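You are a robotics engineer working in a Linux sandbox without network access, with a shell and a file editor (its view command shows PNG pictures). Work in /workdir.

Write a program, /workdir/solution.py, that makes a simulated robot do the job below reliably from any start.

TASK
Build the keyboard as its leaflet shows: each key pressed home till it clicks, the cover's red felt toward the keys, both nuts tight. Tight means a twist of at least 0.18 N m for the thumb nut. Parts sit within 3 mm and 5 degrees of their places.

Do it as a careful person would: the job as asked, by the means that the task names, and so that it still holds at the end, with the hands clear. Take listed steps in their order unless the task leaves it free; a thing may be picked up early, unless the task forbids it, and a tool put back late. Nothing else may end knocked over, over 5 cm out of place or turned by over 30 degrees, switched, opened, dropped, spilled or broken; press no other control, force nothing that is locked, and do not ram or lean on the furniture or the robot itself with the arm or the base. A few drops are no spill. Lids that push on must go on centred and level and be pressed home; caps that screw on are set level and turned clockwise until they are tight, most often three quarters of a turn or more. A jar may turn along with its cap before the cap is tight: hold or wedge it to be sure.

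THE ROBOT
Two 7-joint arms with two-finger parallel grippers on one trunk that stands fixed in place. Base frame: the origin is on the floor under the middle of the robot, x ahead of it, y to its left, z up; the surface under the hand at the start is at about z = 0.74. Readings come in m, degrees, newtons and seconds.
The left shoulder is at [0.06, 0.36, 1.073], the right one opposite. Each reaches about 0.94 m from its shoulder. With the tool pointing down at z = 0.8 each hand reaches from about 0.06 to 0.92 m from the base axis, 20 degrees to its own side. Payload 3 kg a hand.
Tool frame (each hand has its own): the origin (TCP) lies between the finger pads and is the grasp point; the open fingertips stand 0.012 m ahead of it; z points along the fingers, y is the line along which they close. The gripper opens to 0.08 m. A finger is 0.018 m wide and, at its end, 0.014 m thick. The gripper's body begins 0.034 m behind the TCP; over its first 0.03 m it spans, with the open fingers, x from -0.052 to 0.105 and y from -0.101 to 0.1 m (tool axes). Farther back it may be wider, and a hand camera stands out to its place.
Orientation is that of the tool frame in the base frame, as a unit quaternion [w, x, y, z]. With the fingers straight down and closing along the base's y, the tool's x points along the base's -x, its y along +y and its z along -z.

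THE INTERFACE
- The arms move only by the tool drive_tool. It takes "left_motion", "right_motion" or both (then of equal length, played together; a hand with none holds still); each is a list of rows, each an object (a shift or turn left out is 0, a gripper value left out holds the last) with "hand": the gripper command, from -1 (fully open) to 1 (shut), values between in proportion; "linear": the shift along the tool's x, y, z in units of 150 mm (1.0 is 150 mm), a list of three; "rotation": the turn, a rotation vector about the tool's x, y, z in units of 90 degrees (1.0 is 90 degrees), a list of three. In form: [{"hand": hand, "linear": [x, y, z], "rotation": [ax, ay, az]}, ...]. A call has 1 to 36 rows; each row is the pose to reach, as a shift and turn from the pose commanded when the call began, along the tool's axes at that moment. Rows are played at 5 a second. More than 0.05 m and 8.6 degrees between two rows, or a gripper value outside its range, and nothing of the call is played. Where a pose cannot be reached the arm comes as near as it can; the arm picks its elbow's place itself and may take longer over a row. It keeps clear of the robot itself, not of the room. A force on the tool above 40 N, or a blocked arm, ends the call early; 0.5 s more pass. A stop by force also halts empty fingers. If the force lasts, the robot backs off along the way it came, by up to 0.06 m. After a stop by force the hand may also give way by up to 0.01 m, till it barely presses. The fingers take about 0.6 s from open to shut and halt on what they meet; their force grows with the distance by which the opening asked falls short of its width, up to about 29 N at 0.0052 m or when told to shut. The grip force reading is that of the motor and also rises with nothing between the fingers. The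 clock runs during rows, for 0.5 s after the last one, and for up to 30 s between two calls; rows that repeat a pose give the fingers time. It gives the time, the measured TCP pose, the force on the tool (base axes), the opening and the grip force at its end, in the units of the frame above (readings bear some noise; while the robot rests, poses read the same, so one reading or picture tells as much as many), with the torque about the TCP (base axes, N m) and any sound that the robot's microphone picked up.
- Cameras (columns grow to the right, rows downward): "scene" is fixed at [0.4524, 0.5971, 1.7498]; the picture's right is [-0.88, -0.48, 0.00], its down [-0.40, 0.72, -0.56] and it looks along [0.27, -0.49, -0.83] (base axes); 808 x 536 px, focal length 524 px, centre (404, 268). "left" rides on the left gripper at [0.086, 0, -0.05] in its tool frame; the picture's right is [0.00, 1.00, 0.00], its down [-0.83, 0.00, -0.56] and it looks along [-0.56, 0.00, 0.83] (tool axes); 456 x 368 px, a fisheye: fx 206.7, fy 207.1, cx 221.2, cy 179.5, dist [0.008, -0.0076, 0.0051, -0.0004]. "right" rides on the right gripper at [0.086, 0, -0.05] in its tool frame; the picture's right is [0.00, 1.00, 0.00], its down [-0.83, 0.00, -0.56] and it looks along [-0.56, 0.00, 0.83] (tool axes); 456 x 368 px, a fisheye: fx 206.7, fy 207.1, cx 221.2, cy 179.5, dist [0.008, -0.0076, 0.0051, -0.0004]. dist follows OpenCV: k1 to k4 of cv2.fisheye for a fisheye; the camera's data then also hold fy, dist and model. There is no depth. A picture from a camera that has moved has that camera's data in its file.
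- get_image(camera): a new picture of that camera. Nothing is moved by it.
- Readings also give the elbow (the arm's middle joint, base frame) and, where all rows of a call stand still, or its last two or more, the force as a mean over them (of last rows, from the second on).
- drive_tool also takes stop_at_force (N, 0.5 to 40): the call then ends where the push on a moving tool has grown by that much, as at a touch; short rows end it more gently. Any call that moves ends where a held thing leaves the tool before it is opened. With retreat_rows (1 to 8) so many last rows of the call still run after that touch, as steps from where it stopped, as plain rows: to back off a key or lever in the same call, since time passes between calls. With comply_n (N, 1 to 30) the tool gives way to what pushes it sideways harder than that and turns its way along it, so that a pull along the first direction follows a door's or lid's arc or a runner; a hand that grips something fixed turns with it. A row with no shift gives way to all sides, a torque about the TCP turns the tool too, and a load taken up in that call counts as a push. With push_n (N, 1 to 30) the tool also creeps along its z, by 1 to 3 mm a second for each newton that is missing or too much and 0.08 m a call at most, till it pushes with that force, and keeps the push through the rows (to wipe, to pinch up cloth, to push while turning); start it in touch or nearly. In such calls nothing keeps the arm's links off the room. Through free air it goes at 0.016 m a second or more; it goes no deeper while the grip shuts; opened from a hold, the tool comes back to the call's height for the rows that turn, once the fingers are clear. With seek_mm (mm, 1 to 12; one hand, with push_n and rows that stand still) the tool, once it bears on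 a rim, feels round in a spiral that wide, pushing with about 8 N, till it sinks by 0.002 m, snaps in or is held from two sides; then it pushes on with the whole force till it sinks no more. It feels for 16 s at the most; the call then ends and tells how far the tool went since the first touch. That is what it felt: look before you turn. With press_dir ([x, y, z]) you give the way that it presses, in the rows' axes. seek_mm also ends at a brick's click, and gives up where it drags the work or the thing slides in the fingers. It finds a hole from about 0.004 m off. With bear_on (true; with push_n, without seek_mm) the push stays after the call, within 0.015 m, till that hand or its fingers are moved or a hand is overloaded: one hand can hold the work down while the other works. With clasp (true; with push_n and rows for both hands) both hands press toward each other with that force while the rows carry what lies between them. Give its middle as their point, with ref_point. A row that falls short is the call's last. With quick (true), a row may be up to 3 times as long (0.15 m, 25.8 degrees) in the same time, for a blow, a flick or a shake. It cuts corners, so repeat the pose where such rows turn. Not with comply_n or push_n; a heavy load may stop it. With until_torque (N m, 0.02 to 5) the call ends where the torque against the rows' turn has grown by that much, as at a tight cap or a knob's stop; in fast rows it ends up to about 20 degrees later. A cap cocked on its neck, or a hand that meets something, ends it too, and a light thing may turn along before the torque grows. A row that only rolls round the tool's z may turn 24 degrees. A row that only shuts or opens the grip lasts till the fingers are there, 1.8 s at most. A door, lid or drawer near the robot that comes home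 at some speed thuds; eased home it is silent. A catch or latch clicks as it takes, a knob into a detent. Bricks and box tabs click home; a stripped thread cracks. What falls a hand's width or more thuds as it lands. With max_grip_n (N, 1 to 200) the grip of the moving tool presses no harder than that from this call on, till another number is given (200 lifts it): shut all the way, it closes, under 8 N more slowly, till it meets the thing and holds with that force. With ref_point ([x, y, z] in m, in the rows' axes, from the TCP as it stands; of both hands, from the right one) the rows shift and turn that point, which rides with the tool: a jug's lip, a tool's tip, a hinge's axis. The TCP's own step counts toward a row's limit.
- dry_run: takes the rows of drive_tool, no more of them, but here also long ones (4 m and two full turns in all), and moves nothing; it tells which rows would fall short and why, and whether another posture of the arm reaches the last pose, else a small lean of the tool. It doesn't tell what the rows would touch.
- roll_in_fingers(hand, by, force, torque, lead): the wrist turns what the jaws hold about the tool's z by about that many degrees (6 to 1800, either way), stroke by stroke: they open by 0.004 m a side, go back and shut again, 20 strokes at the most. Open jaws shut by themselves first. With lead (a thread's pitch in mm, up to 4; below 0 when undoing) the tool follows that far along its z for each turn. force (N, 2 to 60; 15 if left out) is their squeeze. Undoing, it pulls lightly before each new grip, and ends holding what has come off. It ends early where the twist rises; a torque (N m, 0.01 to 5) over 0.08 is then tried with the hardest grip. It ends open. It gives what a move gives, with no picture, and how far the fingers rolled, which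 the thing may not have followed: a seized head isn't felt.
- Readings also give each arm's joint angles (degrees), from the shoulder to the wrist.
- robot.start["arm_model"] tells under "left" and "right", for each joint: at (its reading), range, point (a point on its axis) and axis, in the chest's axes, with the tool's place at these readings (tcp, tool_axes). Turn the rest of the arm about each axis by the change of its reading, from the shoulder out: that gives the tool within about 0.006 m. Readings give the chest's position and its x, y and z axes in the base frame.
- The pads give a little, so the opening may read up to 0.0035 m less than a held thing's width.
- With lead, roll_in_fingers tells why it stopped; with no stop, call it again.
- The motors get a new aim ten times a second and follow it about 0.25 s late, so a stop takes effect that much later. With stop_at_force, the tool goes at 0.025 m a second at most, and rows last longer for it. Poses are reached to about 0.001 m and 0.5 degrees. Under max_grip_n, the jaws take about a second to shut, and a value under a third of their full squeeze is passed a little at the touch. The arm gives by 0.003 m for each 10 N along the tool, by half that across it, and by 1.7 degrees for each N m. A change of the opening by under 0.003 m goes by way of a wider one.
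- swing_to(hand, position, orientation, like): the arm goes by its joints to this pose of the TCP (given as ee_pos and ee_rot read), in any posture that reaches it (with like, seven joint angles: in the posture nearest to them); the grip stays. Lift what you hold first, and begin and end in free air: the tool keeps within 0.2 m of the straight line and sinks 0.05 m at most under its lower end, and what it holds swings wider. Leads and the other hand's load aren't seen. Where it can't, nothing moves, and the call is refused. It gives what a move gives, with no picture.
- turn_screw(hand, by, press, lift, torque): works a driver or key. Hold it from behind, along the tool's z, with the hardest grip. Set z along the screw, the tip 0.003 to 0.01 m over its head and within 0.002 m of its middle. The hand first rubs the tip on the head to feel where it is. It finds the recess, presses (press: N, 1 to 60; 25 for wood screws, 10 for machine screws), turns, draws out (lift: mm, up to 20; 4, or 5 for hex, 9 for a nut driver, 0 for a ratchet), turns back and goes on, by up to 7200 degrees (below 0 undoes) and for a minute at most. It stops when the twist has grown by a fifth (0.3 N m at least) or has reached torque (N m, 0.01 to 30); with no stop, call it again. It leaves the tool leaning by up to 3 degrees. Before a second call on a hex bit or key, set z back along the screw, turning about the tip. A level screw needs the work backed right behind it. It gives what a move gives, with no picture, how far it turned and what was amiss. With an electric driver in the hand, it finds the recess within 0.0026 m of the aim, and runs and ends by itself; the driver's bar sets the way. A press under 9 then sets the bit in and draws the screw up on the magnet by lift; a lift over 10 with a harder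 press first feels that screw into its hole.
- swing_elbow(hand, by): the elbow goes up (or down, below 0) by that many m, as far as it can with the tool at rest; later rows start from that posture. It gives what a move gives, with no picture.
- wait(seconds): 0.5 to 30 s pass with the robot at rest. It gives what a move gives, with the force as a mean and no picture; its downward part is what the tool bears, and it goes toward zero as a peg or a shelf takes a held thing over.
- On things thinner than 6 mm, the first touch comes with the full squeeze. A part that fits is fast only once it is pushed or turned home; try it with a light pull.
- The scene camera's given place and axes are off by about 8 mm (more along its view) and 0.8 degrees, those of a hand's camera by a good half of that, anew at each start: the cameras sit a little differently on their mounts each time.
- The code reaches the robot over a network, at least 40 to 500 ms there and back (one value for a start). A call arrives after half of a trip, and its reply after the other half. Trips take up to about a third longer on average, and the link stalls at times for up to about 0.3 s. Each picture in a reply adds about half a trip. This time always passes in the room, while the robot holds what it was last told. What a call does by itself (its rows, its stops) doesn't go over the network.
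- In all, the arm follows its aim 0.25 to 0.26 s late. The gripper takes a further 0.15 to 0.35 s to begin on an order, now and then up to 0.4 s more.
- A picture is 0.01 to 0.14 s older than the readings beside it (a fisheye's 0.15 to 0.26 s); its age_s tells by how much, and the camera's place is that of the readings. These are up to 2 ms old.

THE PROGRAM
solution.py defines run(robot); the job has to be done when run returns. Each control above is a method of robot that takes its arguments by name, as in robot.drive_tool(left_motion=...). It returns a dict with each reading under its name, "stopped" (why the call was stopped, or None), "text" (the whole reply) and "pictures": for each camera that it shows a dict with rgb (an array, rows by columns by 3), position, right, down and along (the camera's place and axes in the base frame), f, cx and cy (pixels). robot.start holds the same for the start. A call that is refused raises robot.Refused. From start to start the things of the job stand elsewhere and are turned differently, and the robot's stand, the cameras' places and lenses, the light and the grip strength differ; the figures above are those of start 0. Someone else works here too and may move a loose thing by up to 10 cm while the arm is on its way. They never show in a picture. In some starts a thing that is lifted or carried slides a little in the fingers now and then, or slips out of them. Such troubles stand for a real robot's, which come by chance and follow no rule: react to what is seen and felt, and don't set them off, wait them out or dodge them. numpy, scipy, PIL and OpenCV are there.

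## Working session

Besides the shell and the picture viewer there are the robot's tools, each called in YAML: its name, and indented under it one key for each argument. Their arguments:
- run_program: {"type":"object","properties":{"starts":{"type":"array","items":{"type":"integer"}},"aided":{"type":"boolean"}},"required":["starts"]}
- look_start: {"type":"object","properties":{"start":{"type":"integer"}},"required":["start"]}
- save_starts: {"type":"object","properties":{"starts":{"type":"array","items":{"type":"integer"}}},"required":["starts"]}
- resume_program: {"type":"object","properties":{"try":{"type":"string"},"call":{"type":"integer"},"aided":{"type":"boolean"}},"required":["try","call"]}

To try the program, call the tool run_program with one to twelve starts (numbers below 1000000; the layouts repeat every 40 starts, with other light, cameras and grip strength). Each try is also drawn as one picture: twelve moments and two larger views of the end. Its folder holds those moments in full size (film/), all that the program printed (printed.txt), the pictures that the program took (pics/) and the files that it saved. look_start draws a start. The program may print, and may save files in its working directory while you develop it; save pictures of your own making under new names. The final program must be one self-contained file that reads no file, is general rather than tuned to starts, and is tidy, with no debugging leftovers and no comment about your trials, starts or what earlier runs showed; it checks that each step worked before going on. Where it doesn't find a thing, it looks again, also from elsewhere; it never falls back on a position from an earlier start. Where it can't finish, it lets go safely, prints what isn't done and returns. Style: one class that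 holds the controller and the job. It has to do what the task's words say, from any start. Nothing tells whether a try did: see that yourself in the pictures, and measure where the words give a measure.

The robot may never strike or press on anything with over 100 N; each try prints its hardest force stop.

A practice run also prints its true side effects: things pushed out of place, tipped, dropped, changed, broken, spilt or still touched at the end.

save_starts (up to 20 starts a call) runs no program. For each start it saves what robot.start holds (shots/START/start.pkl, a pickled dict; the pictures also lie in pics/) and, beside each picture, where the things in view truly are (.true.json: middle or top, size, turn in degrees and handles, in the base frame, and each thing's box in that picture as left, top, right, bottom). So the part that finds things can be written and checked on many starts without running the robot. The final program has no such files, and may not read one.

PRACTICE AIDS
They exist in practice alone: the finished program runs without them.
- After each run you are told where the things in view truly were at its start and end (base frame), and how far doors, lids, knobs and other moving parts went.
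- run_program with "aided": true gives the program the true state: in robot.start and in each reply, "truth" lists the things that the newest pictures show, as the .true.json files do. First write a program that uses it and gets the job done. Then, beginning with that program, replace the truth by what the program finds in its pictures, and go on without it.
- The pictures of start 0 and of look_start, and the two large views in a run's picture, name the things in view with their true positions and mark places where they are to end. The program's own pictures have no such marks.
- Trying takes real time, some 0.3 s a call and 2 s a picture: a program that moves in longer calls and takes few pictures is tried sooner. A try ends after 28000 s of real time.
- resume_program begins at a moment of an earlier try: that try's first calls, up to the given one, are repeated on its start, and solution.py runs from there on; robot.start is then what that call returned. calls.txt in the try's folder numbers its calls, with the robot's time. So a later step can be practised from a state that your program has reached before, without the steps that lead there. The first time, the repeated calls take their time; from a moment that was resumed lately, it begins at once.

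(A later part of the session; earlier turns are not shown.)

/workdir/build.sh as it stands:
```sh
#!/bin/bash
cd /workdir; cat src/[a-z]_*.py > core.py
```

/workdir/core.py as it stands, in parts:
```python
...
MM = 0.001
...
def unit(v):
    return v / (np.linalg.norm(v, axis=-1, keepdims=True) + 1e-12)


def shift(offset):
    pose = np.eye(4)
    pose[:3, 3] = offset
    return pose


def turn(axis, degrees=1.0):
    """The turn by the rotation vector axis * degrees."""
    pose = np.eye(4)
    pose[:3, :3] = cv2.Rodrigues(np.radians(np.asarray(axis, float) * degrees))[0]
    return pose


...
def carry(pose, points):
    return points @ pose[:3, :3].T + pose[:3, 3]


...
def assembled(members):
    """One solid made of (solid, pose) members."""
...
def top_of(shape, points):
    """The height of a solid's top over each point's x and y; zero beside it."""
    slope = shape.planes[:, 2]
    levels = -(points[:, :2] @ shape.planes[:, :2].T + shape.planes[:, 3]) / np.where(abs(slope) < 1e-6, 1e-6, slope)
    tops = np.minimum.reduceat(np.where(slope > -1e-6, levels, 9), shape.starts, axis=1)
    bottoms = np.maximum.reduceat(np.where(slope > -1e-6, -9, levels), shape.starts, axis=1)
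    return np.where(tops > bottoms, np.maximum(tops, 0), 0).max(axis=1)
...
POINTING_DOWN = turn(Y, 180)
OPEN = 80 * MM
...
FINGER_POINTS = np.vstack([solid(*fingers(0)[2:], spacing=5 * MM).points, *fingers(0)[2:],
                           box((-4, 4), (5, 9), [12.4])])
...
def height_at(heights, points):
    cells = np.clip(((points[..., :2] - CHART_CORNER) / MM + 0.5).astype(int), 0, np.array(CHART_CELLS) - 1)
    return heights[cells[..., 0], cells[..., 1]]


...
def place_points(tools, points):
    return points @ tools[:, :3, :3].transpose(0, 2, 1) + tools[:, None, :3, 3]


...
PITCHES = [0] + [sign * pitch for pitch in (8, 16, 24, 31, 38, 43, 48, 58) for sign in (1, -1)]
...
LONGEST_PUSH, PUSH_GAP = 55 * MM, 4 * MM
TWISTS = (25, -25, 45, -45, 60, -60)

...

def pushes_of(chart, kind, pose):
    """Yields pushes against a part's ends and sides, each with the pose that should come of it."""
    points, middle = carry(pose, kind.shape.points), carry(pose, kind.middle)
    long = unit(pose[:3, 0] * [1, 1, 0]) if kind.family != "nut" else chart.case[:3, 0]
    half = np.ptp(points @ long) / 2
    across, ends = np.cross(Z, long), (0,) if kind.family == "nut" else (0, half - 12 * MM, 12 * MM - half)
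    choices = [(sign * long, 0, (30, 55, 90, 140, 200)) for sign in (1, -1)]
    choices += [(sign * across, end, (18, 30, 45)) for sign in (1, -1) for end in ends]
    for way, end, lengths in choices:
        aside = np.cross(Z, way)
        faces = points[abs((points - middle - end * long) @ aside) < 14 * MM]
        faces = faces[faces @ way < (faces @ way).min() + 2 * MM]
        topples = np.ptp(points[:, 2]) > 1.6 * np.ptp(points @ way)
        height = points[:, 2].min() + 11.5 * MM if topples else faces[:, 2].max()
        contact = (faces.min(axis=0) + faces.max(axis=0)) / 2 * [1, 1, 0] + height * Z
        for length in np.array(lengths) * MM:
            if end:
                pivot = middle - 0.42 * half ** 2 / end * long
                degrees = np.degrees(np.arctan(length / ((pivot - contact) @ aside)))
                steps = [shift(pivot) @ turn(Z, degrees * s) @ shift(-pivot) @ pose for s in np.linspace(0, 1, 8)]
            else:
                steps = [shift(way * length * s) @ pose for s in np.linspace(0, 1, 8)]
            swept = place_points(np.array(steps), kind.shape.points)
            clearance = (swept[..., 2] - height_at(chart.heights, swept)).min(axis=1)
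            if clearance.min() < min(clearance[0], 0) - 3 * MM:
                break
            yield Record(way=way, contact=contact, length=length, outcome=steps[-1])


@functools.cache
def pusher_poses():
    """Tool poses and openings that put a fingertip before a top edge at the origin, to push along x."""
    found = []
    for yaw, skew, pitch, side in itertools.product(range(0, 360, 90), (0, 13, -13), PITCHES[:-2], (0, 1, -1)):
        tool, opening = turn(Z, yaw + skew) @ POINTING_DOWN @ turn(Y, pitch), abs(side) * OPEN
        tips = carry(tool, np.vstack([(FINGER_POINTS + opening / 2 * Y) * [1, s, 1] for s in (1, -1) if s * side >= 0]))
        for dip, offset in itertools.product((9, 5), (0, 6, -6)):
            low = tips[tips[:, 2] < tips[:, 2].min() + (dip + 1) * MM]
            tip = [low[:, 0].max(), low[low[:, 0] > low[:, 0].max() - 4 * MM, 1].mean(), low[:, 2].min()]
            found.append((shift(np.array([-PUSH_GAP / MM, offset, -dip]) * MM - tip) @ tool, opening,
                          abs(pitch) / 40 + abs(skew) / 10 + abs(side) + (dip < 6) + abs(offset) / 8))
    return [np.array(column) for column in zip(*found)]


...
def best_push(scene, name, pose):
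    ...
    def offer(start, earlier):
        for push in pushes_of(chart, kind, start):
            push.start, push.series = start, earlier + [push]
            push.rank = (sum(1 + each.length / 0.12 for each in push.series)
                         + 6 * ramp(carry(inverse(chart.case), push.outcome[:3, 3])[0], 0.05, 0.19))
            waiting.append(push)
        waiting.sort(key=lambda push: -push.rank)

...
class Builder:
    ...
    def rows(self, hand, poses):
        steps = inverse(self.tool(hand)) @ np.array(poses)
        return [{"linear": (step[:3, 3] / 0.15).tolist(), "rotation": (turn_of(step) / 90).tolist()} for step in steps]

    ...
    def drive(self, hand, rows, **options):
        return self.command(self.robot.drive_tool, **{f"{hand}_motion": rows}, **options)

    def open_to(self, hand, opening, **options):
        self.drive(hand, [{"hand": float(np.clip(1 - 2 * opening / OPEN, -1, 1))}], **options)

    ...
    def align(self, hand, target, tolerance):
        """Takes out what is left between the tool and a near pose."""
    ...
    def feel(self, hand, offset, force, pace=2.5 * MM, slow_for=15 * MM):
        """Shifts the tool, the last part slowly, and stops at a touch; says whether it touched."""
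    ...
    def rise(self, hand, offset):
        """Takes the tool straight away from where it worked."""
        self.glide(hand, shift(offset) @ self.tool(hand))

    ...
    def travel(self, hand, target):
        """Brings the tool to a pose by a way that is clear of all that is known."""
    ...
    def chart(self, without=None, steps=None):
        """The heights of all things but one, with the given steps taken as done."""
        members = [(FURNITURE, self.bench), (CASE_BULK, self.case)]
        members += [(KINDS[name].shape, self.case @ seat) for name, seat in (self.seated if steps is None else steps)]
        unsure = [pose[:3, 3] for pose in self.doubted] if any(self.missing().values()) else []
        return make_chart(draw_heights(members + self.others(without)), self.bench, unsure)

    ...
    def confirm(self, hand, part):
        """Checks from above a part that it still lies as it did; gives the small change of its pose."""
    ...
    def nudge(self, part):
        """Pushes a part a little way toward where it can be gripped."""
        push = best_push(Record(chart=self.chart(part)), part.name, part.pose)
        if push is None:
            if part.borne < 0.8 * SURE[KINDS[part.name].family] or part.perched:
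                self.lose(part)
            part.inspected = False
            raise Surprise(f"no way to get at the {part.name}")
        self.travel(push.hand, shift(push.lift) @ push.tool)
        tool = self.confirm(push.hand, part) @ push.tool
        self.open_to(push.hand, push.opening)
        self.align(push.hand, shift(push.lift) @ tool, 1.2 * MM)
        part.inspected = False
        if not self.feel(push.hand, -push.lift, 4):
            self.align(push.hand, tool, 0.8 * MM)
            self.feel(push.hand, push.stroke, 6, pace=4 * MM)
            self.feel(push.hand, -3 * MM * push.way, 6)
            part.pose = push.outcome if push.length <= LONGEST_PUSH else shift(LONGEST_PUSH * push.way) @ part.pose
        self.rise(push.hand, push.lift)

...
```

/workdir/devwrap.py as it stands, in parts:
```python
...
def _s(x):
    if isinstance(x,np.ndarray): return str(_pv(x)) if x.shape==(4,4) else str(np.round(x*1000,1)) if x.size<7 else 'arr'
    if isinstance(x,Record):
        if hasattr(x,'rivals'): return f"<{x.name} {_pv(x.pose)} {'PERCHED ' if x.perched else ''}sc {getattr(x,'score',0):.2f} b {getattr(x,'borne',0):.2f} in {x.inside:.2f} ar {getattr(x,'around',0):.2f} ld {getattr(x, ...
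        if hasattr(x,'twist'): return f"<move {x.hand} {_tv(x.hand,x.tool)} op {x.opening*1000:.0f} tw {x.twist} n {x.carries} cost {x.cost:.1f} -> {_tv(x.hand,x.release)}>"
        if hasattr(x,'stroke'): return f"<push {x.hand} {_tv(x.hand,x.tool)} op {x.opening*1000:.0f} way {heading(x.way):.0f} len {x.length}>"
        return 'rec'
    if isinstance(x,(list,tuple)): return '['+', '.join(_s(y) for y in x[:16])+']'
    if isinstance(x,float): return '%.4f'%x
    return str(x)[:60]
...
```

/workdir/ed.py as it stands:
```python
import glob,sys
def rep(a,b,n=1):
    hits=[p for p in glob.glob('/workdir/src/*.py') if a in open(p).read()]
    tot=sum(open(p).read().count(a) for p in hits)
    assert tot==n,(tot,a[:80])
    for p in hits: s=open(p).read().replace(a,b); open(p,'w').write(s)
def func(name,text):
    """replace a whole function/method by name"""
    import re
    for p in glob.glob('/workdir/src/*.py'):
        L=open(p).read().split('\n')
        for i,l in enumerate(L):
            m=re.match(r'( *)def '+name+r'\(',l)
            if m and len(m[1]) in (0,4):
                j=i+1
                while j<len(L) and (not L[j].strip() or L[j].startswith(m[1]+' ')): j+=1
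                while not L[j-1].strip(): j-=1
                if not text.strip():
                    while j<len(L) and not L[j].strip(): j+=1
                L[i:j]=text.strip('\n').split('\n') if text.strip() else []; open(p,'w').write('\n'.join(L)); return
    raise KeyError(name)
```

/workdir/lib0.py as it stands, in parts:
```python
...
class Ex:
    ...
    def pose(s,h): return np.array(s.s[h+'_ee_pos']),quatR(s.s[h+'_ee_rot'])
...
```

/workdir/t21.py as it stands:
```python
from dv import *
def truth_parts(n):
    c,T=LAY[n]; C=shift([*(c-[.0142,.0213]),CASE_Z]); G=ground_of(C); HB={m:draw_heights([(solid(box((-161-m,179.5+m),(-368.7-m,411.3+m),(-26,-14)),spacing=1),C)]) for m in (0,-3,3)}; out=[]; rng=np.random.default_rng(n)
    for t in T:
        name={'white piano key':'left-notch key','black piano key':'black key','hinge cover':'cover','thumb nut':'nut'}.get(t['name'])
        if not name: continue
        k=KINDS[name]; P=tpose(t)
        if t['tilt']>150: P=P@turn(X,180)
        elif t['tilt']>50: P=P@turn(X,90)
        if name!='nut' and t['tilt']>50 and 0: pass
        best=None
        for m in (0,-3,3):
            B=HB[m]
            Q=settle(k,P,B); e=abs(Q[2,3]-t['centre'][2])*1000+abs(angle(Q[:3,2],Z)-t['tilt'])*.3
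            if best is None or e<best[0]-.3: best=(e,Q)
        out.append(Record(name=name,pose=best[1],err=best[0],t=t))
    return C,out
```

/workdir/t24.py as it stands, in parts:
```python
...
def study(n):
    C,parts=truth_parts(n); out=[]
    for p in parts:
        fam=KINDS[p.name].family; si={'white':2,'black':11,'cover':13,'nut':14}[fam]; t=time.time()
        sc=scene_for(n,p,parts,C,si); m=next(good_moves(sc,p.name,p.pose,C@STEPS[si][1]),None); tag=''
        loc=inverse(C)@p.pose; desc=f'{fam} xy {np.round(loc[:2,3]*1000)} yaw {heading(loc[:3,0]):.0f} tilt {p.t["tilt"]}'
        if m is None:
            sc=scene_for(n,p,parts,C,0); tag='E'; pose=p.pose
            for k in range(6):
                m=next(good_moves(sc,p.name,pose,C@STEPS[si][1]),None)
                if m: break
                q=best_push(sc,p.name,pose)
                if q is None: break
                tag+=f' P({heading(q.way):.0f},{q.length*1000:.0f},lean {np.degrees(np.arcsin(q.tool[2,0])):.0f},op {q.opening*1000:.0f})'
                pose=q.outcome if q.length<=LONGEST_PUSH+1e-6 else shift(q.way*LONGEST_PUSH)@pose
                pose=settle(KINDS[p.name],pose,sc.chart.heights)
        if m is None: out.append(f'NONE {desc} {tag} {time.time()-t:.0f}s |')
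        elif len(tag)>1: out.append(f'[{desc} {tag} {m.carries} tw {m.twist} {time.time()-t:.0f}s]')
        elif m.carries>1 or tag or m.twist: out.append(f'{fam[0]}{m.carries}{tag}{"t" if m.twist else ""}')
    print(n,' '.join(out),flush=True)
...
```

```bash
cd /workdir; export OMP_NUM_THREADS=1; cat > p3.py <<'E'
from ed import *
func('pushes_of','''def pushes_of(chart, kind, pose):
    """Yields pushes against a part's ends and sides, and drags on its top, each with the pose that should come of it."""
    points, middle = carry(pose, kind.shape.points), carry(pose, kind.middle)
    long = unit(pose[:3, 0] * [1, 1, 0]) if kind.family != "nut" else chart.case[:3, 0]
    half, foot = np.ptp(points @ long) / 2, points[:, 2].min()
    across, ends = np.cross(Z, long), (0,) if kind.family == "nut" else (0, half - 12 * MM, 12 * MM - half)
    choices = [(manner, sign * long, 0, (30, 55, 90, 140, 200)) for manner in ("push", "drag") for sign in (1, -1)]
    choices += [("push", sign * across, end, (18, 30, 45)) for sign in (1, -1) for end in ends]
    tall = np.ptp(points[:, 2]) > 1.6 * np.ptp(points @ across)
    choices += [("tip" if tall else "drag", sign * across, 0, (25, 45)) for sign in (1, -1)]
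    for manner, way, end, lengths in choices:
        aside = np.cross(Z, way)
        faces = points[abs((points - middle - end * long) @ aside) < 14 * MM]
        faces = faces[faces @ way < (faces @ way).min() + 2 * MM]
        contact, start = (faces.min(axis=0) + faces.max(axis=0)) / 2 * [1, 1, 0] + faces[:, 2].max() * Z, pose
        if manner == "drag":
            contact = middle * [1, 1, 0] + top_of(assembled([(kind.shape, pose)]), middle[None])[0] * Z
        elif manner == "tip":
            edge = (middle + way * np.ptp(points @ way) / 2) * [1, 1, 0] + foot * Z
            start = shift(edge - 25 * MM * way) @ turn(aside, 90) @ shift(-edge) @ pose
        elif tall and abs(way @ long) < 0.5:
            contact[2] = foot + 11.5 * MM
        for length in np.array(lengths) * MM:
            if end:
                pivot = middle - 0.42 * half ** 2 / end * long
                degrees = np.degrees(np.arctan(length / ((pivot - contact) @ aside)))
                steps = [shift(pivot) @ turn(Z, degrees * s) @ shift(-pivot) @ pose for s in np.linspace(0, 1, 8)]
            else:
                steps = [shift(way * length * s) @ (start if length * s > 24 * MM else pose) for s in np.linspace(0, 1, 8)]
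            swept = place_points(np.array(steps), kind.shape.points)
            clearance = (swept[..., 2] - height_at(chart.heights, swept)).min(axis=1)
            if clearance.min() < min(clearance[0], 0) - 3 * MM:
                break
            yield Record(manner=manner, way=way, contact=contact, length=length, outcome=steps[-1])
''')
func('pusher_poses','''def pusher_poses(on_top):
    """Tool poses and openings that put a fingertip before a top edge at the origin, to push along x; or on it."""
    found = []
    for yaw, skew, pitch, side in itertools.product(range(0, 360, 90), (0, 13, -13), PITCHES[:-2], (0, 1, -1)):
        tool, opening = turn(Z, yaw + skew) @ POINTING_DOWN @ turn(Y, pitch), abs(side) * OPEN
        tips = carry(tool, np.vstack([(FINGER_POINTS + opening / 2 * Y) * [1, s, 1] for s in (1, -1) if s * side >= 0]))
        cost = abs(pitch) / 40 + abs(skew) / 10 + abs(side)
        if on_top:
            found.append((shift(2 * MM * Z - tips[tips[:, 2] < tips[:, 2].min() + 0.1 * MM].mean(axis=0)) @ tool, opening, cost))
        for dip, offset in () if on_top else itertools.product((9, 5), (0, 6, -6)):
            low = tips[tips[:, 2] < tips[:, 2].min() + (dip + 1) * MM]
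            tip = [low[:, 0].max(), low[low[:, 0] > low[:, 0].max() - 4 * MM, 1].mean(), low[:, 2].min()]
            found.append((shift(np.array([-PUSH_GAP / MM, offset, -dip]) * MM - tip) @ tool, opening,
                          cost + (dip < 6) + abs(offset) / 8))
    return [np.array(column) for column in zip(*found)]
''')
rep('pusher_poses()\n','pusher_poses(push.manner == "drag")\n')
rep('''(sum(1 + each.length / 0.12 for each in push.series)''','''(sum(MANNERS[each.manner] + each.length / 0.12 for each in push.series)''')
rep('''TWISTS = (25''','''MANNERS = {"push": 1, "tip": 2, "drag": 3.5}    # the ways to move a part without gripping it, and their costs
TWISTS = (25''')
rep('''        if not self.feel(push.hand, -push.lift, 4):
            self.align(push.hand, tool, 0.8 * MM)
            self.feel(push.hand, push.stroke, 6, pace=4 * MM)
            self.feel(push.hand, -3 * MM * push.way, 6)
            part.pose = push.outcome if push.length <= LONGEST_PUSH else shift(LONGEST_PUSH * push.way) @ part.pose
        self.rise(push.hand, push.lift)''','''        if not self.feel(hand, -push.lift, 4) or push.manner == "drag":
            if push.manner != "drag":
                self.align(hand, tool, 0.8 * MM)
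                self.feel(hand, push.stroke, 6, pace=4 * MM)
                self.feel(hand, -3 * MM * push.way, 6)
            elif self.feel(hand, -5 * MM * Z, 3, pace=MM):
                poses = [shift(share * push.stroke) @ self.tool(hand) for share in np.linspace(-0.1, 1, 23).clip(0)]
                self.drive(hand, self.rows(hand, poses), push_n=4, press_dir=(-self.tool(hand)[2, :3]).tolist())
            part.pose = push.outcome if push.length <= LONGEST_PUSH else shift(LONGEST_PUSH * push.way) @ part.pose
        self.rise(hand, push.lift)''')
rep('''        self.travel(push.hand, shift(push.lift) @ push.tool)
        tool = self.confirm(push.hand, part) @ push.tool
        self.open_to(push.hand, push.opening)
        self.align(push.hand, shift(push.lift) @ tool, 1.2 * MM)
''','''        hand = push.hand
        self.travel(hand, shift(push.lift) @ push.tool)
        tool = self.confirm(hand, part) @ push.tool
        self.open_to(hand, push.opening)
        self.align(hand, shift(push.lift) @ tool, 1.2 * MM)
''')
E
python p3.py; ./build.sh; sed -i "s/ P({heading/ {q.manner}({heading/" t24.py; sed -i 's/<push {x.hand}/<{x.manner} {x.hand}/' devwrap.py; (python t24.py 10 13 > o1.txt & python t24.py 18 35 > o2.txt; wait); cat o1.txt o2.txt; cat xl.py; sed -n 1,14p t23.py | cut -c1-220
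```

```text
10 [white xy [144. 436.] yaw 87 tilt 8 E push(177,45,lean -31,op 0) 2 tw 25 2s] NONE black xy [169.  36.] yaw 83 tilt 0 E tip(173,45,lean 43,op 0) push(173,18,lean -24,op 0) push(-168,18,lean -16,op 80) push(82,30,lean -8,op 80) push(-98,30,lean -16,op 0) push(82,30,lean -8,op 80) 4s | [black xy [170. -90.] yaw -86 tilt 0 E tip(-176,45,lean 43,op 0) 3 tw 0 2s]
13 w2t w2 b2Et NONE black xy [ 176. -376.] yaw -73 tilt 17 E 10s | b2 b2 [nut xy [-100. -381.] yaw -49 tilt 90 E push(-90,18,lean -0,op 0) 2 tw 0 3s]
18 w2t w3 b2 [black xy [169. -69.] yaw -60 tilt 0 E drag(120,90,lean -31,op 80) 2 tw 0 3s]
35 w3 b2 [black xy [ 159. -389.] yaw -167 tilt 90 E drag(-167,140,lean -38,op 0) 3 tw 0 2s]
_LAY={0: [[0.801, 0.379], [0.624, 0.381], [0.645, 0.295], [0.793, 0.128], [0.52, 0.212], [0.8, 0.234], [0.855, -0.054], [0.661, 0.164], [0.785, -0.382], [0.583, -0.075], [0.727, -0.261], [0.581, -0.202], [0.858, -0.436]], 1: [[0.803, 0.4], [0.648, 0.367], [0.585, 0.472], [0.51, 0.182], [0.758, 0.539], [0.792, 0.071], [0.75, 0.277], [0.558, 0.277], [0.538, -0.033], [0.731, -0.353], [0.707, -0.185], [0.534, -0.235], [0.737, -0.105]], 2: [[0.526, -0.037], [0.479, 0.184], [0.547, 0.19], [0.595, 0.077], [0.747, 0.321], [0.791, 0.145], [0.809, -0.054], [0.623, 0.159], [0.76, -0.28], [0.501, -0.138], [0.574, -0.426], [0.787, -0.51], [0.773, -0.395]], 3: [[0.741, 0.492], [0.487, 0.33], [0.567, 0.472], [0.595, 0.227], [0.75, 0.395], [0.801, 0.303], [0.75, 0.227], [0.523, 0.09], [0.78, -0.247], [0.737, -0.376], [0.564, -0.215], [0.796, -0.066], [0.76, -0.31]], 4: [[0.626, 0.288], [0.717, 0.414], [0.558, 0.398], [0.523, 0.026], [0.75, 0.345], [0.748, 0.243], [0.785, 0.177], [0.491, 0.246], [0.548, -0.086], [0.474, -0.375], [0.783, -0.426], [0.769, -0.302], [0.496, -0.247]], 5: [[0.794,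 0.177], [0.453, 0.192], [0.595, 0.445], [0.522, 0.28], [0.572, 0.558], [0.713, 0.519], [0.737, 0.34], [0.617, 0.336], [0.56, -0.238], [0.597, -0.076], [0.775, -0.189], [0.675, -0.336], [0.797, -0.339]], 6: [[0.814, 0.368], [0.485, 0.184], [0.587, 0.401], [0.615, 0.203], [0.709, 0.382], [0.75, 0.233], [0.75, 0.177], [0.595, 0.289], [0.827, 0.072], [0.593, -0.34], [0.785, -0.121], [0.649, -0.202], [0.707, -0.31]], 7: [[0.774, 0.342], [0.54, 0.226], [0.539, 0.437], [0.801, 0.504], [0.78, 0.399], [0.736, 0.269], [0.886, 0.441], [0.657, 0.537], [0.591, 0.155], [0.57, -0.009], [0.81, -0.17], [0.71, -0.32], [0.854, 0.021]], 8: [[0.846, 0.433], [0.635, 0.463], [0.528, 0.329], [0.544, 0.121], [0.8, 0.395], [0.785, 0.344], [0.8, 0.227], [0.684, 0.278], [0.557, -0.326], [0.573, 0.01], [0.869, 0.101], [0.878, -0.185], [0.542, -0.253]], 9: [[0.639, 0.361], [0.607, 0.509], [0.77, 0.323], [0.595, 0.277], [0.75, 0.445], [0.805, 0.181], [0.782, 0.49], [0.467, 0.271], [0.493, -0.227], [0.794, -0.344], [0.742, -0.109], [0.831, -0.105], [0.523, -0.139]], 10: [[0.748, 0.488], [0.598, 0.248], [0.591, 0.424], [0.584, 0.125], [0.854, 0.465], [0.8, 0.283], [0.8, 0.227], [0.54, 0.335], [0.593, -0.012], [0.597, -0.096], [0.879, 0.065], [0.88, -0.061], [0.788, -0.383]], 11: [[0.601, 0.499], [0.464, 0.122], [0.819, 0.485], [0.479, 0.457], [0.694, 0.541], [0.75, 0.333], [0.566, 0.328], [0.595, 0.389], [0.801, 0.045], [0.542, -0.109], [0.539, -0.048], [0.774, -0.341], [0.78, -0.231]], 12: [[0.745, 0.372], [0.543, 0.153], [0.735, 0.279], [0.498, -0.083], [0.605, 0.386], [0.75, 0.183], [0.802, 0.006], [0.575, 0.269], [0.737, -0.283], [0.797, -0.158], [0.832, -0.427], [0.504, -0.393], [0.781, -0.456]], 13: [[0.721, 0.325], [0.595, 0.233], [0.504, 0.184], [0.515, -0.073], [0.613, 0.449], [0.784, 0.266],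 [0.486, 0.326], [0.502, 0.08], [0.818, -0.017], [0.836, -0.397], [0.808, -0.099], [0.476, -0.332], [0.776, -0.367]], 14: [[0.75, 0.289], [0.654, 0.435], [0.502, 0.375], [0.47, -0.013], [0.804, 0.37], [0.75, 0.233], [0.75, 0.177], [0.493, 0.161], [0.505, -0.153], [0.551, -0.071], [0.821, -0.215], [0.65, -0.285], [0.626, -0.351]], 15: [[0.579, 0.444], [0.538, 0.302], [0.538, 0.222], [0.477, 0.123], [0.812, 0.065], [0.798, 0.267], [0.803, 0.414], [0.68, 0.44], [0.562, -0.165], [0.532, -0.071], [0.494, -0.314], [0.475, -0.242], [0.678, -0.289]], 16: [[0.8, 0.289], [0.533, 0.194], [0.669, 0.367], [0.604, 0.048], [0.851, 0.403], [0.814, 0.193], [0.615, 0.21], [0.713, 0.223], [0.547, -0.268], [0.587, -0.373], [0.883, -0.258], [0.816, -0.405], [0.716, -0.424]], 17: [[0.535, 0.517], [0.595, 0.333], [0.718, 0.423], [0.465, 0.233], [0.718, 0.505], [0.75, 0.333], [0.796, 0.224], [0.49, 0.352], [0.54, -0.025], [0.481, -0.235], [0.571, 0.081], [0.565, -0.25], [0.732, -0.304]], 18: [[0.485, 0.251], [0.518, 0.424], [0.804, 0.417], [0.595, 0.177], [0.667, 0.419], [0.741, 0.261], [0.481, 0.082], [0.527, -0.042], [0.791, -0.175], [0.476, -0.174], [0.745, -0.384], [0.829, -0.09], [0.744, -0.458]], 19: [[0.75, 0.339], [0.71, 0.432], [0.475, 0.279], [0.665, 0.224], [0.526, 0.466], [0.75, 0.283], [0.631, 0.403], [0.535, 0.107], [0.547, -0.059], [0.815, -0.054], [0.738, -0.245], [0.772, -0.4], [0.471, -0.168]], 20: [[0.723, 0.391], [0.543, 0.173], [0.564, 0.262], [0.522, -0.102], [0.597, 0.379], [0.746, 0.217], [0.809, 0.05], [0.479, 0.084], [0.756, -0.493], [0.818, -0.198], [0.65, -0.217], [0.748, -0.247], [0.76, -0.41]], 21: [[0.75, 0.239], [0.619, 0.232], [0.514, 0.328], [0.595, 0.127], [0.672, 0.374], [0.481, 0.096], [0.813, 0.071], [0.59, 0.391], [0.466, -0.165], [0.645, -0.477], [0.565,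 -0.266], [0.771, -0.492], [0.757, -0.245]], 22: [[0.797, 0.367], [0.475, 0.21], [0.584, 0.401], [0.474, 0.336], [0.658, 0.51], [0.602, 0.275], [0.781, 0.233], [0.81, 0.485], [0.485, 0.057], [0.803, -0.169], [0.806, 0.018], [0.819, -0.334], [0.592, -0.286]], 23: [[0.506, 0.15], [0.505, 0.2], [0.653, 0.292], [0.832, 0.147], [0.529, 0.358], [0.787, 0.338], [0.784, -0.031], [0.545, -0.06], [0.778, -0.498], [0.517, -0.155], [0.806, -0.251], [0.517, -0.258], [0.798, -0.426]], 24: [[0.725, 0.196], [0.508, 0.018], [0.772, 0.384], [0.48, 0.15], [0.57, 0.366], [0.77, 0.289], [0.799, 0.121], [0.587, 0.191], [0.746, -0.407], [0.775, -0.488], [0.513, -0.275], [0.623, -0.474], [0.538, -0.395]], 25: [[0.75, 0.339], [0.661, 0.294], [0.467, 0.286], [0.49, 0.099], [0.821, 0.122], [0.526, 0.424], [0.75, 0.227], [0.789, 0.45], [0.522, -0.23], [0.474, -0.054], [0.787, -0.142], [0.695, -0.247], [0.579, -0.315]], 26: [[0.75, 0.339], [0.542, 0.284], [0.624, 0.47], [0.547, 0.187], [0.498, 0.457], [0.793, 0.293], [0.818, 0.088], [0.595, 0.339], [0.504, -0.21], [0.624, -0.357], [0.561, -0.285], [0.618, -0.201], [0.802, -0.199]], 27: [[0.75, 0.239], [0.687, 0.189], [0.504, 0.364], [0.506, 0.005], [0.714, 0.355], [0.504, 0.116], [0.75, 0.127], [0.595, 0.264], [0.564, -0.155], [0.662, -0.478], [0.833, -0.035], [0.764, -0.463], [0.773, -0.408]], 28: [[0.686, 0.239], [0.538, 0.13], [0.825, 0.379], [0.601, 0.361], [0.74, 0.3], [0.8, 0.183], [0.746, 0.116], [0.58, -0.017], [0.583, -0.18], [0.81, -0.275], [0.822, -0.494], [0.629, -0.458], [0.784, -0.324]], 29: [[0.858, 0.358], [0.618, 0.355], [0.662, 0.426], [0.778, 0.479], [0.697, 0.274], [0.85, 0.283], [0.827, 0.234], [0.587, 0.039], [0.665, -0.111], [0.8, -0.381], [0.871, -0.386], [0.605, -0.198], [0.676, -0.183]], 30: [[0.636, 0.47], [0.757, 0.447],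 [0.681, 0.334], [0.645, 0.227], [0.848, 0.395], [0.795, 0.265], [0.857, 0.106], [0.517, 0.147], [0.852, -0.37], [0.804, -0.194], [0.697, -0.319], [0.859, -0.005], [0.73, -0.221]], 31: [[0.8, 0.339], [0.525, 0.235], [0.647, 0.496], [0.645, 0.227], [0.661, 0.415], [0.8, 0.283], [0.828, 0.42], [0.551, 0.049], [0.792, -0.398], [0.533, -0.116], [0.881, -0.27], [0.868, 0.016], [0.81, -0.31]], 32: [[0.734, 0.419], [0.595, 0.333], [0.562, 0.466], [0.595, 0.277], [0.517, 0.233], [0.75, 0.333], [0.788, 0.29], [0.588, 0.377], [0.758, -0.341], [0.728, -0.098], [0.562, -0.281], [0.577, -0.201], [0.637, -0.312]], 33: [[0.75, 0.239], [0.595, 0.183], [0.527, 0.262], [0.595, 0.127], [0.573, 0.387], [0.699, 0.403], [0.75, 0.127], [0.521, 0.002], [0.489, -0.155], [0.796, -0.147], [0.661, -0.323], [0.667, -0.393], [0.639, -0.482]], 34: [[0.891, 0.192], [0.604, 0.097], [0.667, 0.354], [0.571, -0.029], [0.85, 0.295], [0.797, 0.359], [0.85, 0.127], [0.732, 0.268], [0.773, -0.275], [0.606, -0.263], [0.917, -0.175], [0.856, -0.455], [0.83, -0.387]], 35: [[0.8, 0.339], [0.645, 0.283], [0.645, 0.395], [0.637, 0.472], [0.8, 0.395], [0.804, 0.475], [0.531, 0.261], [0.83, 0.28], [0.539, -0.098], [0.65, -0.14], [0.61, -0.004], [0.864, -0.063], [0.869, -0.36]], 36: [[0.735, 0.242], [0.509, 0.399], [0.661, 0.446], [0.593, 0.31], [0.798, 0.397], [0.465, 0.233], [0.75, 0.177], [0.501, 0.09], [0.812, -0.132], [0.553, -0.118], [0.746, -0.424], [0.57, -0.22], [0.669, -0.234]], 37: [[0.781, 0.287], [0.479, 0.354], [0.747, 0.543], [0.795, 0.092], [0.69, 0.462], [0.645, 0.361], [0.613, 0.527], [0.481, 0.119], [0.759, -0.299], [0.509, -0.042], [0.826, -0.031], [0.795, -0.115], [0.697, -0.329]], 38: [[0.745, 0.348], [0.596, 0.319], [0.595, 0.245], [0.595, 0.077], [0.75, 0.245], [0.75, 0.133], [0.799, -0.178], [0.562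, 0.187], [0.506, -0.228], [0.737, -0.44], [0.558, -0.193], [0.593, -0.53], [0.801, -0.504]], 39: [[0.615, 0.409], [0.549, 0.148], [0.793, 0.449], [0.59, -0.105], [0.806, 0.26], [0.852, 0.077], [0.8, 0.177], [0.67, 0.205], [0.84, -0.452], [0.868, -0.041], [0.601, -0.368], [0.823, -0.372], [0.706, -0.438]]}
def _layout():
    c=np.array([t['centre'][:2] for t in _truth[0] if 'piano key' in t['name']])
    return min(_LAY,key=lambda n:np.linalg.norm(np.array(_LAY[n])[:,None]-c,axis=2).min(0).sum())
from t21 import *
import collections
def scene_for(n,p,parts,C,si):
    H=draw_heights([(FURNITURE,C),(CASE_BULK,C)]+[(KINDS[q.name].shape,q.pose) for q in parts if q is not p]+[(KINDS[k].shape,C@s) for k,s in STEPS[:si]])
    return Record(chart=make_chart(H,C),thorough=False)
```

```bash
cd /workdir && ls && wc -l src/*.py core.py && cat build.sh mk.sh && cat mock.py | head -150
```

```text
b1.py
b2.py
b3.py
b4.py
b5.py
b6.py
b7.py
ba1.py
ba2.py
baseviews.pkl
blacks.pkl
blacks2.pkl
build.sh
c1.py
cal.pkl
cal0.pkl
cam.py
core.py
devwrap.py
dv.py
ed.py
eng.py
ex1.py
ex2.py
ex3.py
ex4.py
ex5.py
ex6.py
geo1.py
geo2.py
geo3.py
h1.py
h2.py
h3.pkl
h3.py
holds.pkl
layouts.pkl
lg
lib0.py
lib1.py
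mk.sh
mock
mock.py
o1.txt
o2.txt
p1.py
p2.py
p3.py
pics
runs
sh.py
shots
solution.py
src
src_bak1
src_bak2
start0
stats.py
stats2.py
t1.py
t10.py
t11.py
t12.py
t13.py
t14.py
t15.py
t16.py
t17.py
t18.py
t19.py
t2.py
t20.py
t21.py
t22.py
t23.py
t24.py
t25.py
t26.py
t27.py
t28.py
t29.py
t3.py
t30.py
t31.py
t32.py
t33.py
t4.py
t5.py
t6.py
t7.py
t8.py
t9.py
t_fing.py
u1.py
u2.py
u3.py
u4.py
u5.py
u6.py
u7.py
u8.py
u9.py
v
x.py
x1.py
x2.py
x3.py
x4.py
xl.py
    24 src/a_head.py
   159 src/b_geom.py
   120 src/c_kit.py
   175 src/d_view.py
    79 src/e_case.py
   293 src/f_find.py
    82 src/f_perch.py
   168 src/g_reach.py
   335 src/h_plan.py
   831 src/i_job.py
  2266 core.py
  4532 total
#!/bin/bash
cd /workdir; cat src/[a-z]_*.py > core.py
#!/bin/bash
cd /workdir; ./build.sh; cat core.py devwrap.py $1 > solution.py; python3 -m pyflakes core.py 2>/dev/null; python3 -c "import ast;ast.parse(open('solution.py').read())"
import sys,os,importlib.util
from t21 import *
n=int(sys.argv[1]); rng=np.random.default_rng(n); PD=float(sys.argv[2]) if len(sys.argv)>2 else 0
C,parts=truth_parts(n); wn=list(rng.permutation([k for k,_ in STEPS[:8]])); G=draw_heights([(BOARD,C),(solid(*CASE_PIECES,spacing=1),C)])
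for p in parts:
    if 'notch' in p.name: p.name=str(wn.pop()); p.pose=settle(KINDS[p.name],p.pose,G,(.03,.006))
PIC=pickle.load(open('shots/0/start.pkl','rb'))['pictures']['left']
S=lambda *a:solid(*a,spacing=.01)
STATIC=[(S(box((-400,300),(-560,600),(-60,-26))),(60,90,65)),(BOARD,(110,110,120)),(STAND,(150,120,80)),(S(*CASE_PIECES[:3]),(120,35,35)),(S(box((-60,61.8),(-95.5,95.5),(-3,-.2)),*CASE_PIECES[3:],box((-60.8,89.5),(99,147),(0,8.6))),(40,40,42)),(S(*[pin(x,y) for x,y in PIN_PLACES]),(190,150,60))]
HOLE=S(drum(0,0,2.8,(-.15,.15),sides=8))
class R:
    class Refused(Exception): pass
    def __init__(s):
        s.T={'left':shift([.41,.04,1.055])@POINTING_DOWN,'right':shift([.47,-.28,1.085])@POINTING_DOWN}; s.w={'left':.08,'right':.08}; s.held={}; s.t=0; s.start=dict(s.st(),truth=LAY[n][1])
    def st(s,stopped=None,heard=None):
        d=dict(time_s=s.t,stopped=stopped,heard=heard)
        for h in SIDE: q=Rotation.from_matrix(s.T[h][:3,:3]).as_quat(); d.update({h+'_ee_pos':list(s.T[h][:3,3]),h+'_ee_rot':[q[3],*q[:3]],h+'_width':s.w[h],h+'_wrist_force':[0,0,0],h+'_mean force':[0,0,0],h+'_moment':[0,0,0],h+'_joint angles':[0]*7})
        return d
    def dry_run(s,**k): return {}
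    def wait(s,**k): return s.st()
    def drop(s,h):
        p,_=s.held.pop(h)
        for k,seat in STEPS:
            if k==p.name and np.linalg.norm((p.pose-C@seat)[:2,3])<.002:
                p.pose=C@seat
                return
        p.pose=settle(KINDS[p.name],p.pose,np.maximum(G,draw_heights([(CASE_BULK,C)]+[(KINDS[q.name].shape,q.pose) for q in parts if q is not p])))
    def drive_tool(s,**k):
        h='left' if 'left_motion' in k else 'right'; T0=s.T[h]; rows=k[h+'_motion']; assert len(rows)<=36; last=T0; s.t+=.5
        for r in rows:
            T=T0@shift(np.array(r.get('linear',[0,0,0]))*.15)@turn(np.array(r.get('rotation',[0,0,0]))*90); m=3 if k.get('quick') else 1; s.t+=.2
            assert gap(T,last)[0]<.05*m and gap(T,last)[1]<8.6*m,gap(T,last)
            if 'stop_at_force' in k:
                tips=hand_points(T[None],s.w[h])[0][0]; H=draw_heights([(KINDS[p.name].shape,p.pose) for p in parts if gap(p.pose,T)[0]<.12 and p is not s.held.get(h,[0])[0]])
                if h in s.held: tips=carry(T@s.held[h][1],KINDS[s.held[h][0].name].shape.corners); H=G*0
                if s.w[h]==0 or h in s.held:
                    if T[2,3]<last[2,3]-1e-4 and (tips[:,2]-np.maximum(height_at(H,tips),np.minimum(height_at(G,tips),.7658))).min()<-.0007: return s.st('force','snap' if s.w[h]==0 and rng.random()<.8 else None)
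                if abs(T[2,3]-last[2,3])<1e-4 and h not in s.held:
                    for p in parts:
                        if gap(p.pose,T)[0]<.12 and room_from(KINDS[p.name].shape,p.pose,T[None],s.w[h])[0]<0: p.pose=shift((T-last)[:3,3])@p.pose
            if 'until_torque' in k and h in s.held:
                p=s.held[h][0]; p.turned=getattr(p,'turned',0)+gap(T,last)[1]
                if p.turned>1900: return s.st('torque')
            s.T[h]=last=T
            if h in s.held:
                s.held[h][0].pose=T@s.held[h][1]
                if rng.random()<PD and T[2,3]>.8 and 'until_torque' not in k: s.drop(h); s.w[h]=0; return s.st('left')
            if 'hand' in r:
                w=(1-r['hand'])*.04
                if h in s.held:
                    if w>s.w[h]: s.drop(h); s.w[h]=w
                    continue
                for p in parts if w<s.w[h] else ():
                    sh=KINDS[p.name].shape; ray=box((-8,0,8),np.arange(-40,40,.2),(0,5,8,11)); L=inverse(T)@p.pose; hit=ray[contains(sh,carry(inverse(L),ray))&(abs(ray[:,1])<s.w[h]/2)]
                    if len(hit) and np.ptp(hit[:,1])>w:
                        if p.name!='nut':
                            a=np.argmax(abs(L[1,1:3]))+1 if abs(L[1,0])<.95 else 0; L=turn_onto(L[:3,a]*np.sign(L[1,a]),Y)@L; hit=ray[contains(sh,carry(inverse(L),ray))]
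                        w=np.ptp(hit[:,1]); s.held[h]=(p,shift(-(hit[:,1].min()+w/2)*Y)@L); p.pose=T@s.held[h][1]; break
                s.w[h]=w
        return s.st()
    def get_image(s,camera):
        P=s.T[camera]@shift(EYE); P[:3,:3]=P[:3,:3]@np.array([[0,1,0],[-.829,0,-.559],[-.559,0,.829]]).T; pic=dict(PIC,position=P[:3,3],right=P[:3,0],down=P[:3,1],along=P[:3,2])
        v=Record(focal=np.array([pic['f'],pic['fy']]),dist=pic['dist'],centre=np.array([pic['cx'],pic['cy']]),pose=camera_pose(pic)); D=rays(v,np.dstack(np.meshgrid(np.arange(456),np.arange(368)))); Zb=np.full((368,456),9.); im=np.full((368,456,3),90.)
        items=[(a,C,c) for a,c in STATIC]+[(KINDS[p.name].shape,p.pose,(200,195,180) if KINDS[p.name].shade!='dark' else (45,45,48)) for p in parts]+[(HOLE,p.pose@shift(q),(10,10,10)) for p in parts for q,_ in KINDS[p.name].holes]+[(hand_in_view(round(s.w[camera]/MM)),s.T[camera],(150,150,150))]
        for sh,T,c in items:
            u=project(v,carry(T,np.vstack([sh.points,sh.corners]))); (l,t),(r,b)=np.clip(u.min(0)-2,0,460).astype(int),np.clip(u.max(0)+3,0,460).astype(int)
            if c in((60,90,65),(110,110,120)): l,t,r,b=0,0,456,368
            d=(D[t:b,l:r]@T[:3,:3]).astype(np.float32); e=carry(inverse(T),P[:3,3])
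            for pl in np.split(sh.planes,sh.starts[1:]) if d.size else ():
                nd=d@pl[:,:3].T.astype(np.float32); tt=-(pl[:,:3]@e+pl[:,3]).astype(np.float32)/(nd+1e-9); en=np.where(nd<0,tt,-9); k=en.argmax(2); en=en.max(2); ok=(en<np.where(nd>=0,tt,9).min(2))&(en>0)&(en<Zb[t:b,l:r])
                Zb[t:b,l:r][ok]=en[ok]; im[t:b,l:r][ok]=np.outer((.75+(pl[:,:3]@T[:3,:3].T)@[.08,.05,.25])[k[ok]],c)
        pic['rgb']=np.clip(im+rng.normal(0,1,im.shape),0,255).astype(np.uint8); return {"pictures":{camera:pic},"truth":s.start["truth"]}
os.makedirs(f'mock/{n}',exist_ok=True); os.chdir(f'mock/{n}'); sp=importlib.util.spec_from_file_location('sol','/workdir/solution.py'); sol=importlib.util.module_from_spec(sp); sp.loader.exec_module(sol); sol.run(R())
```

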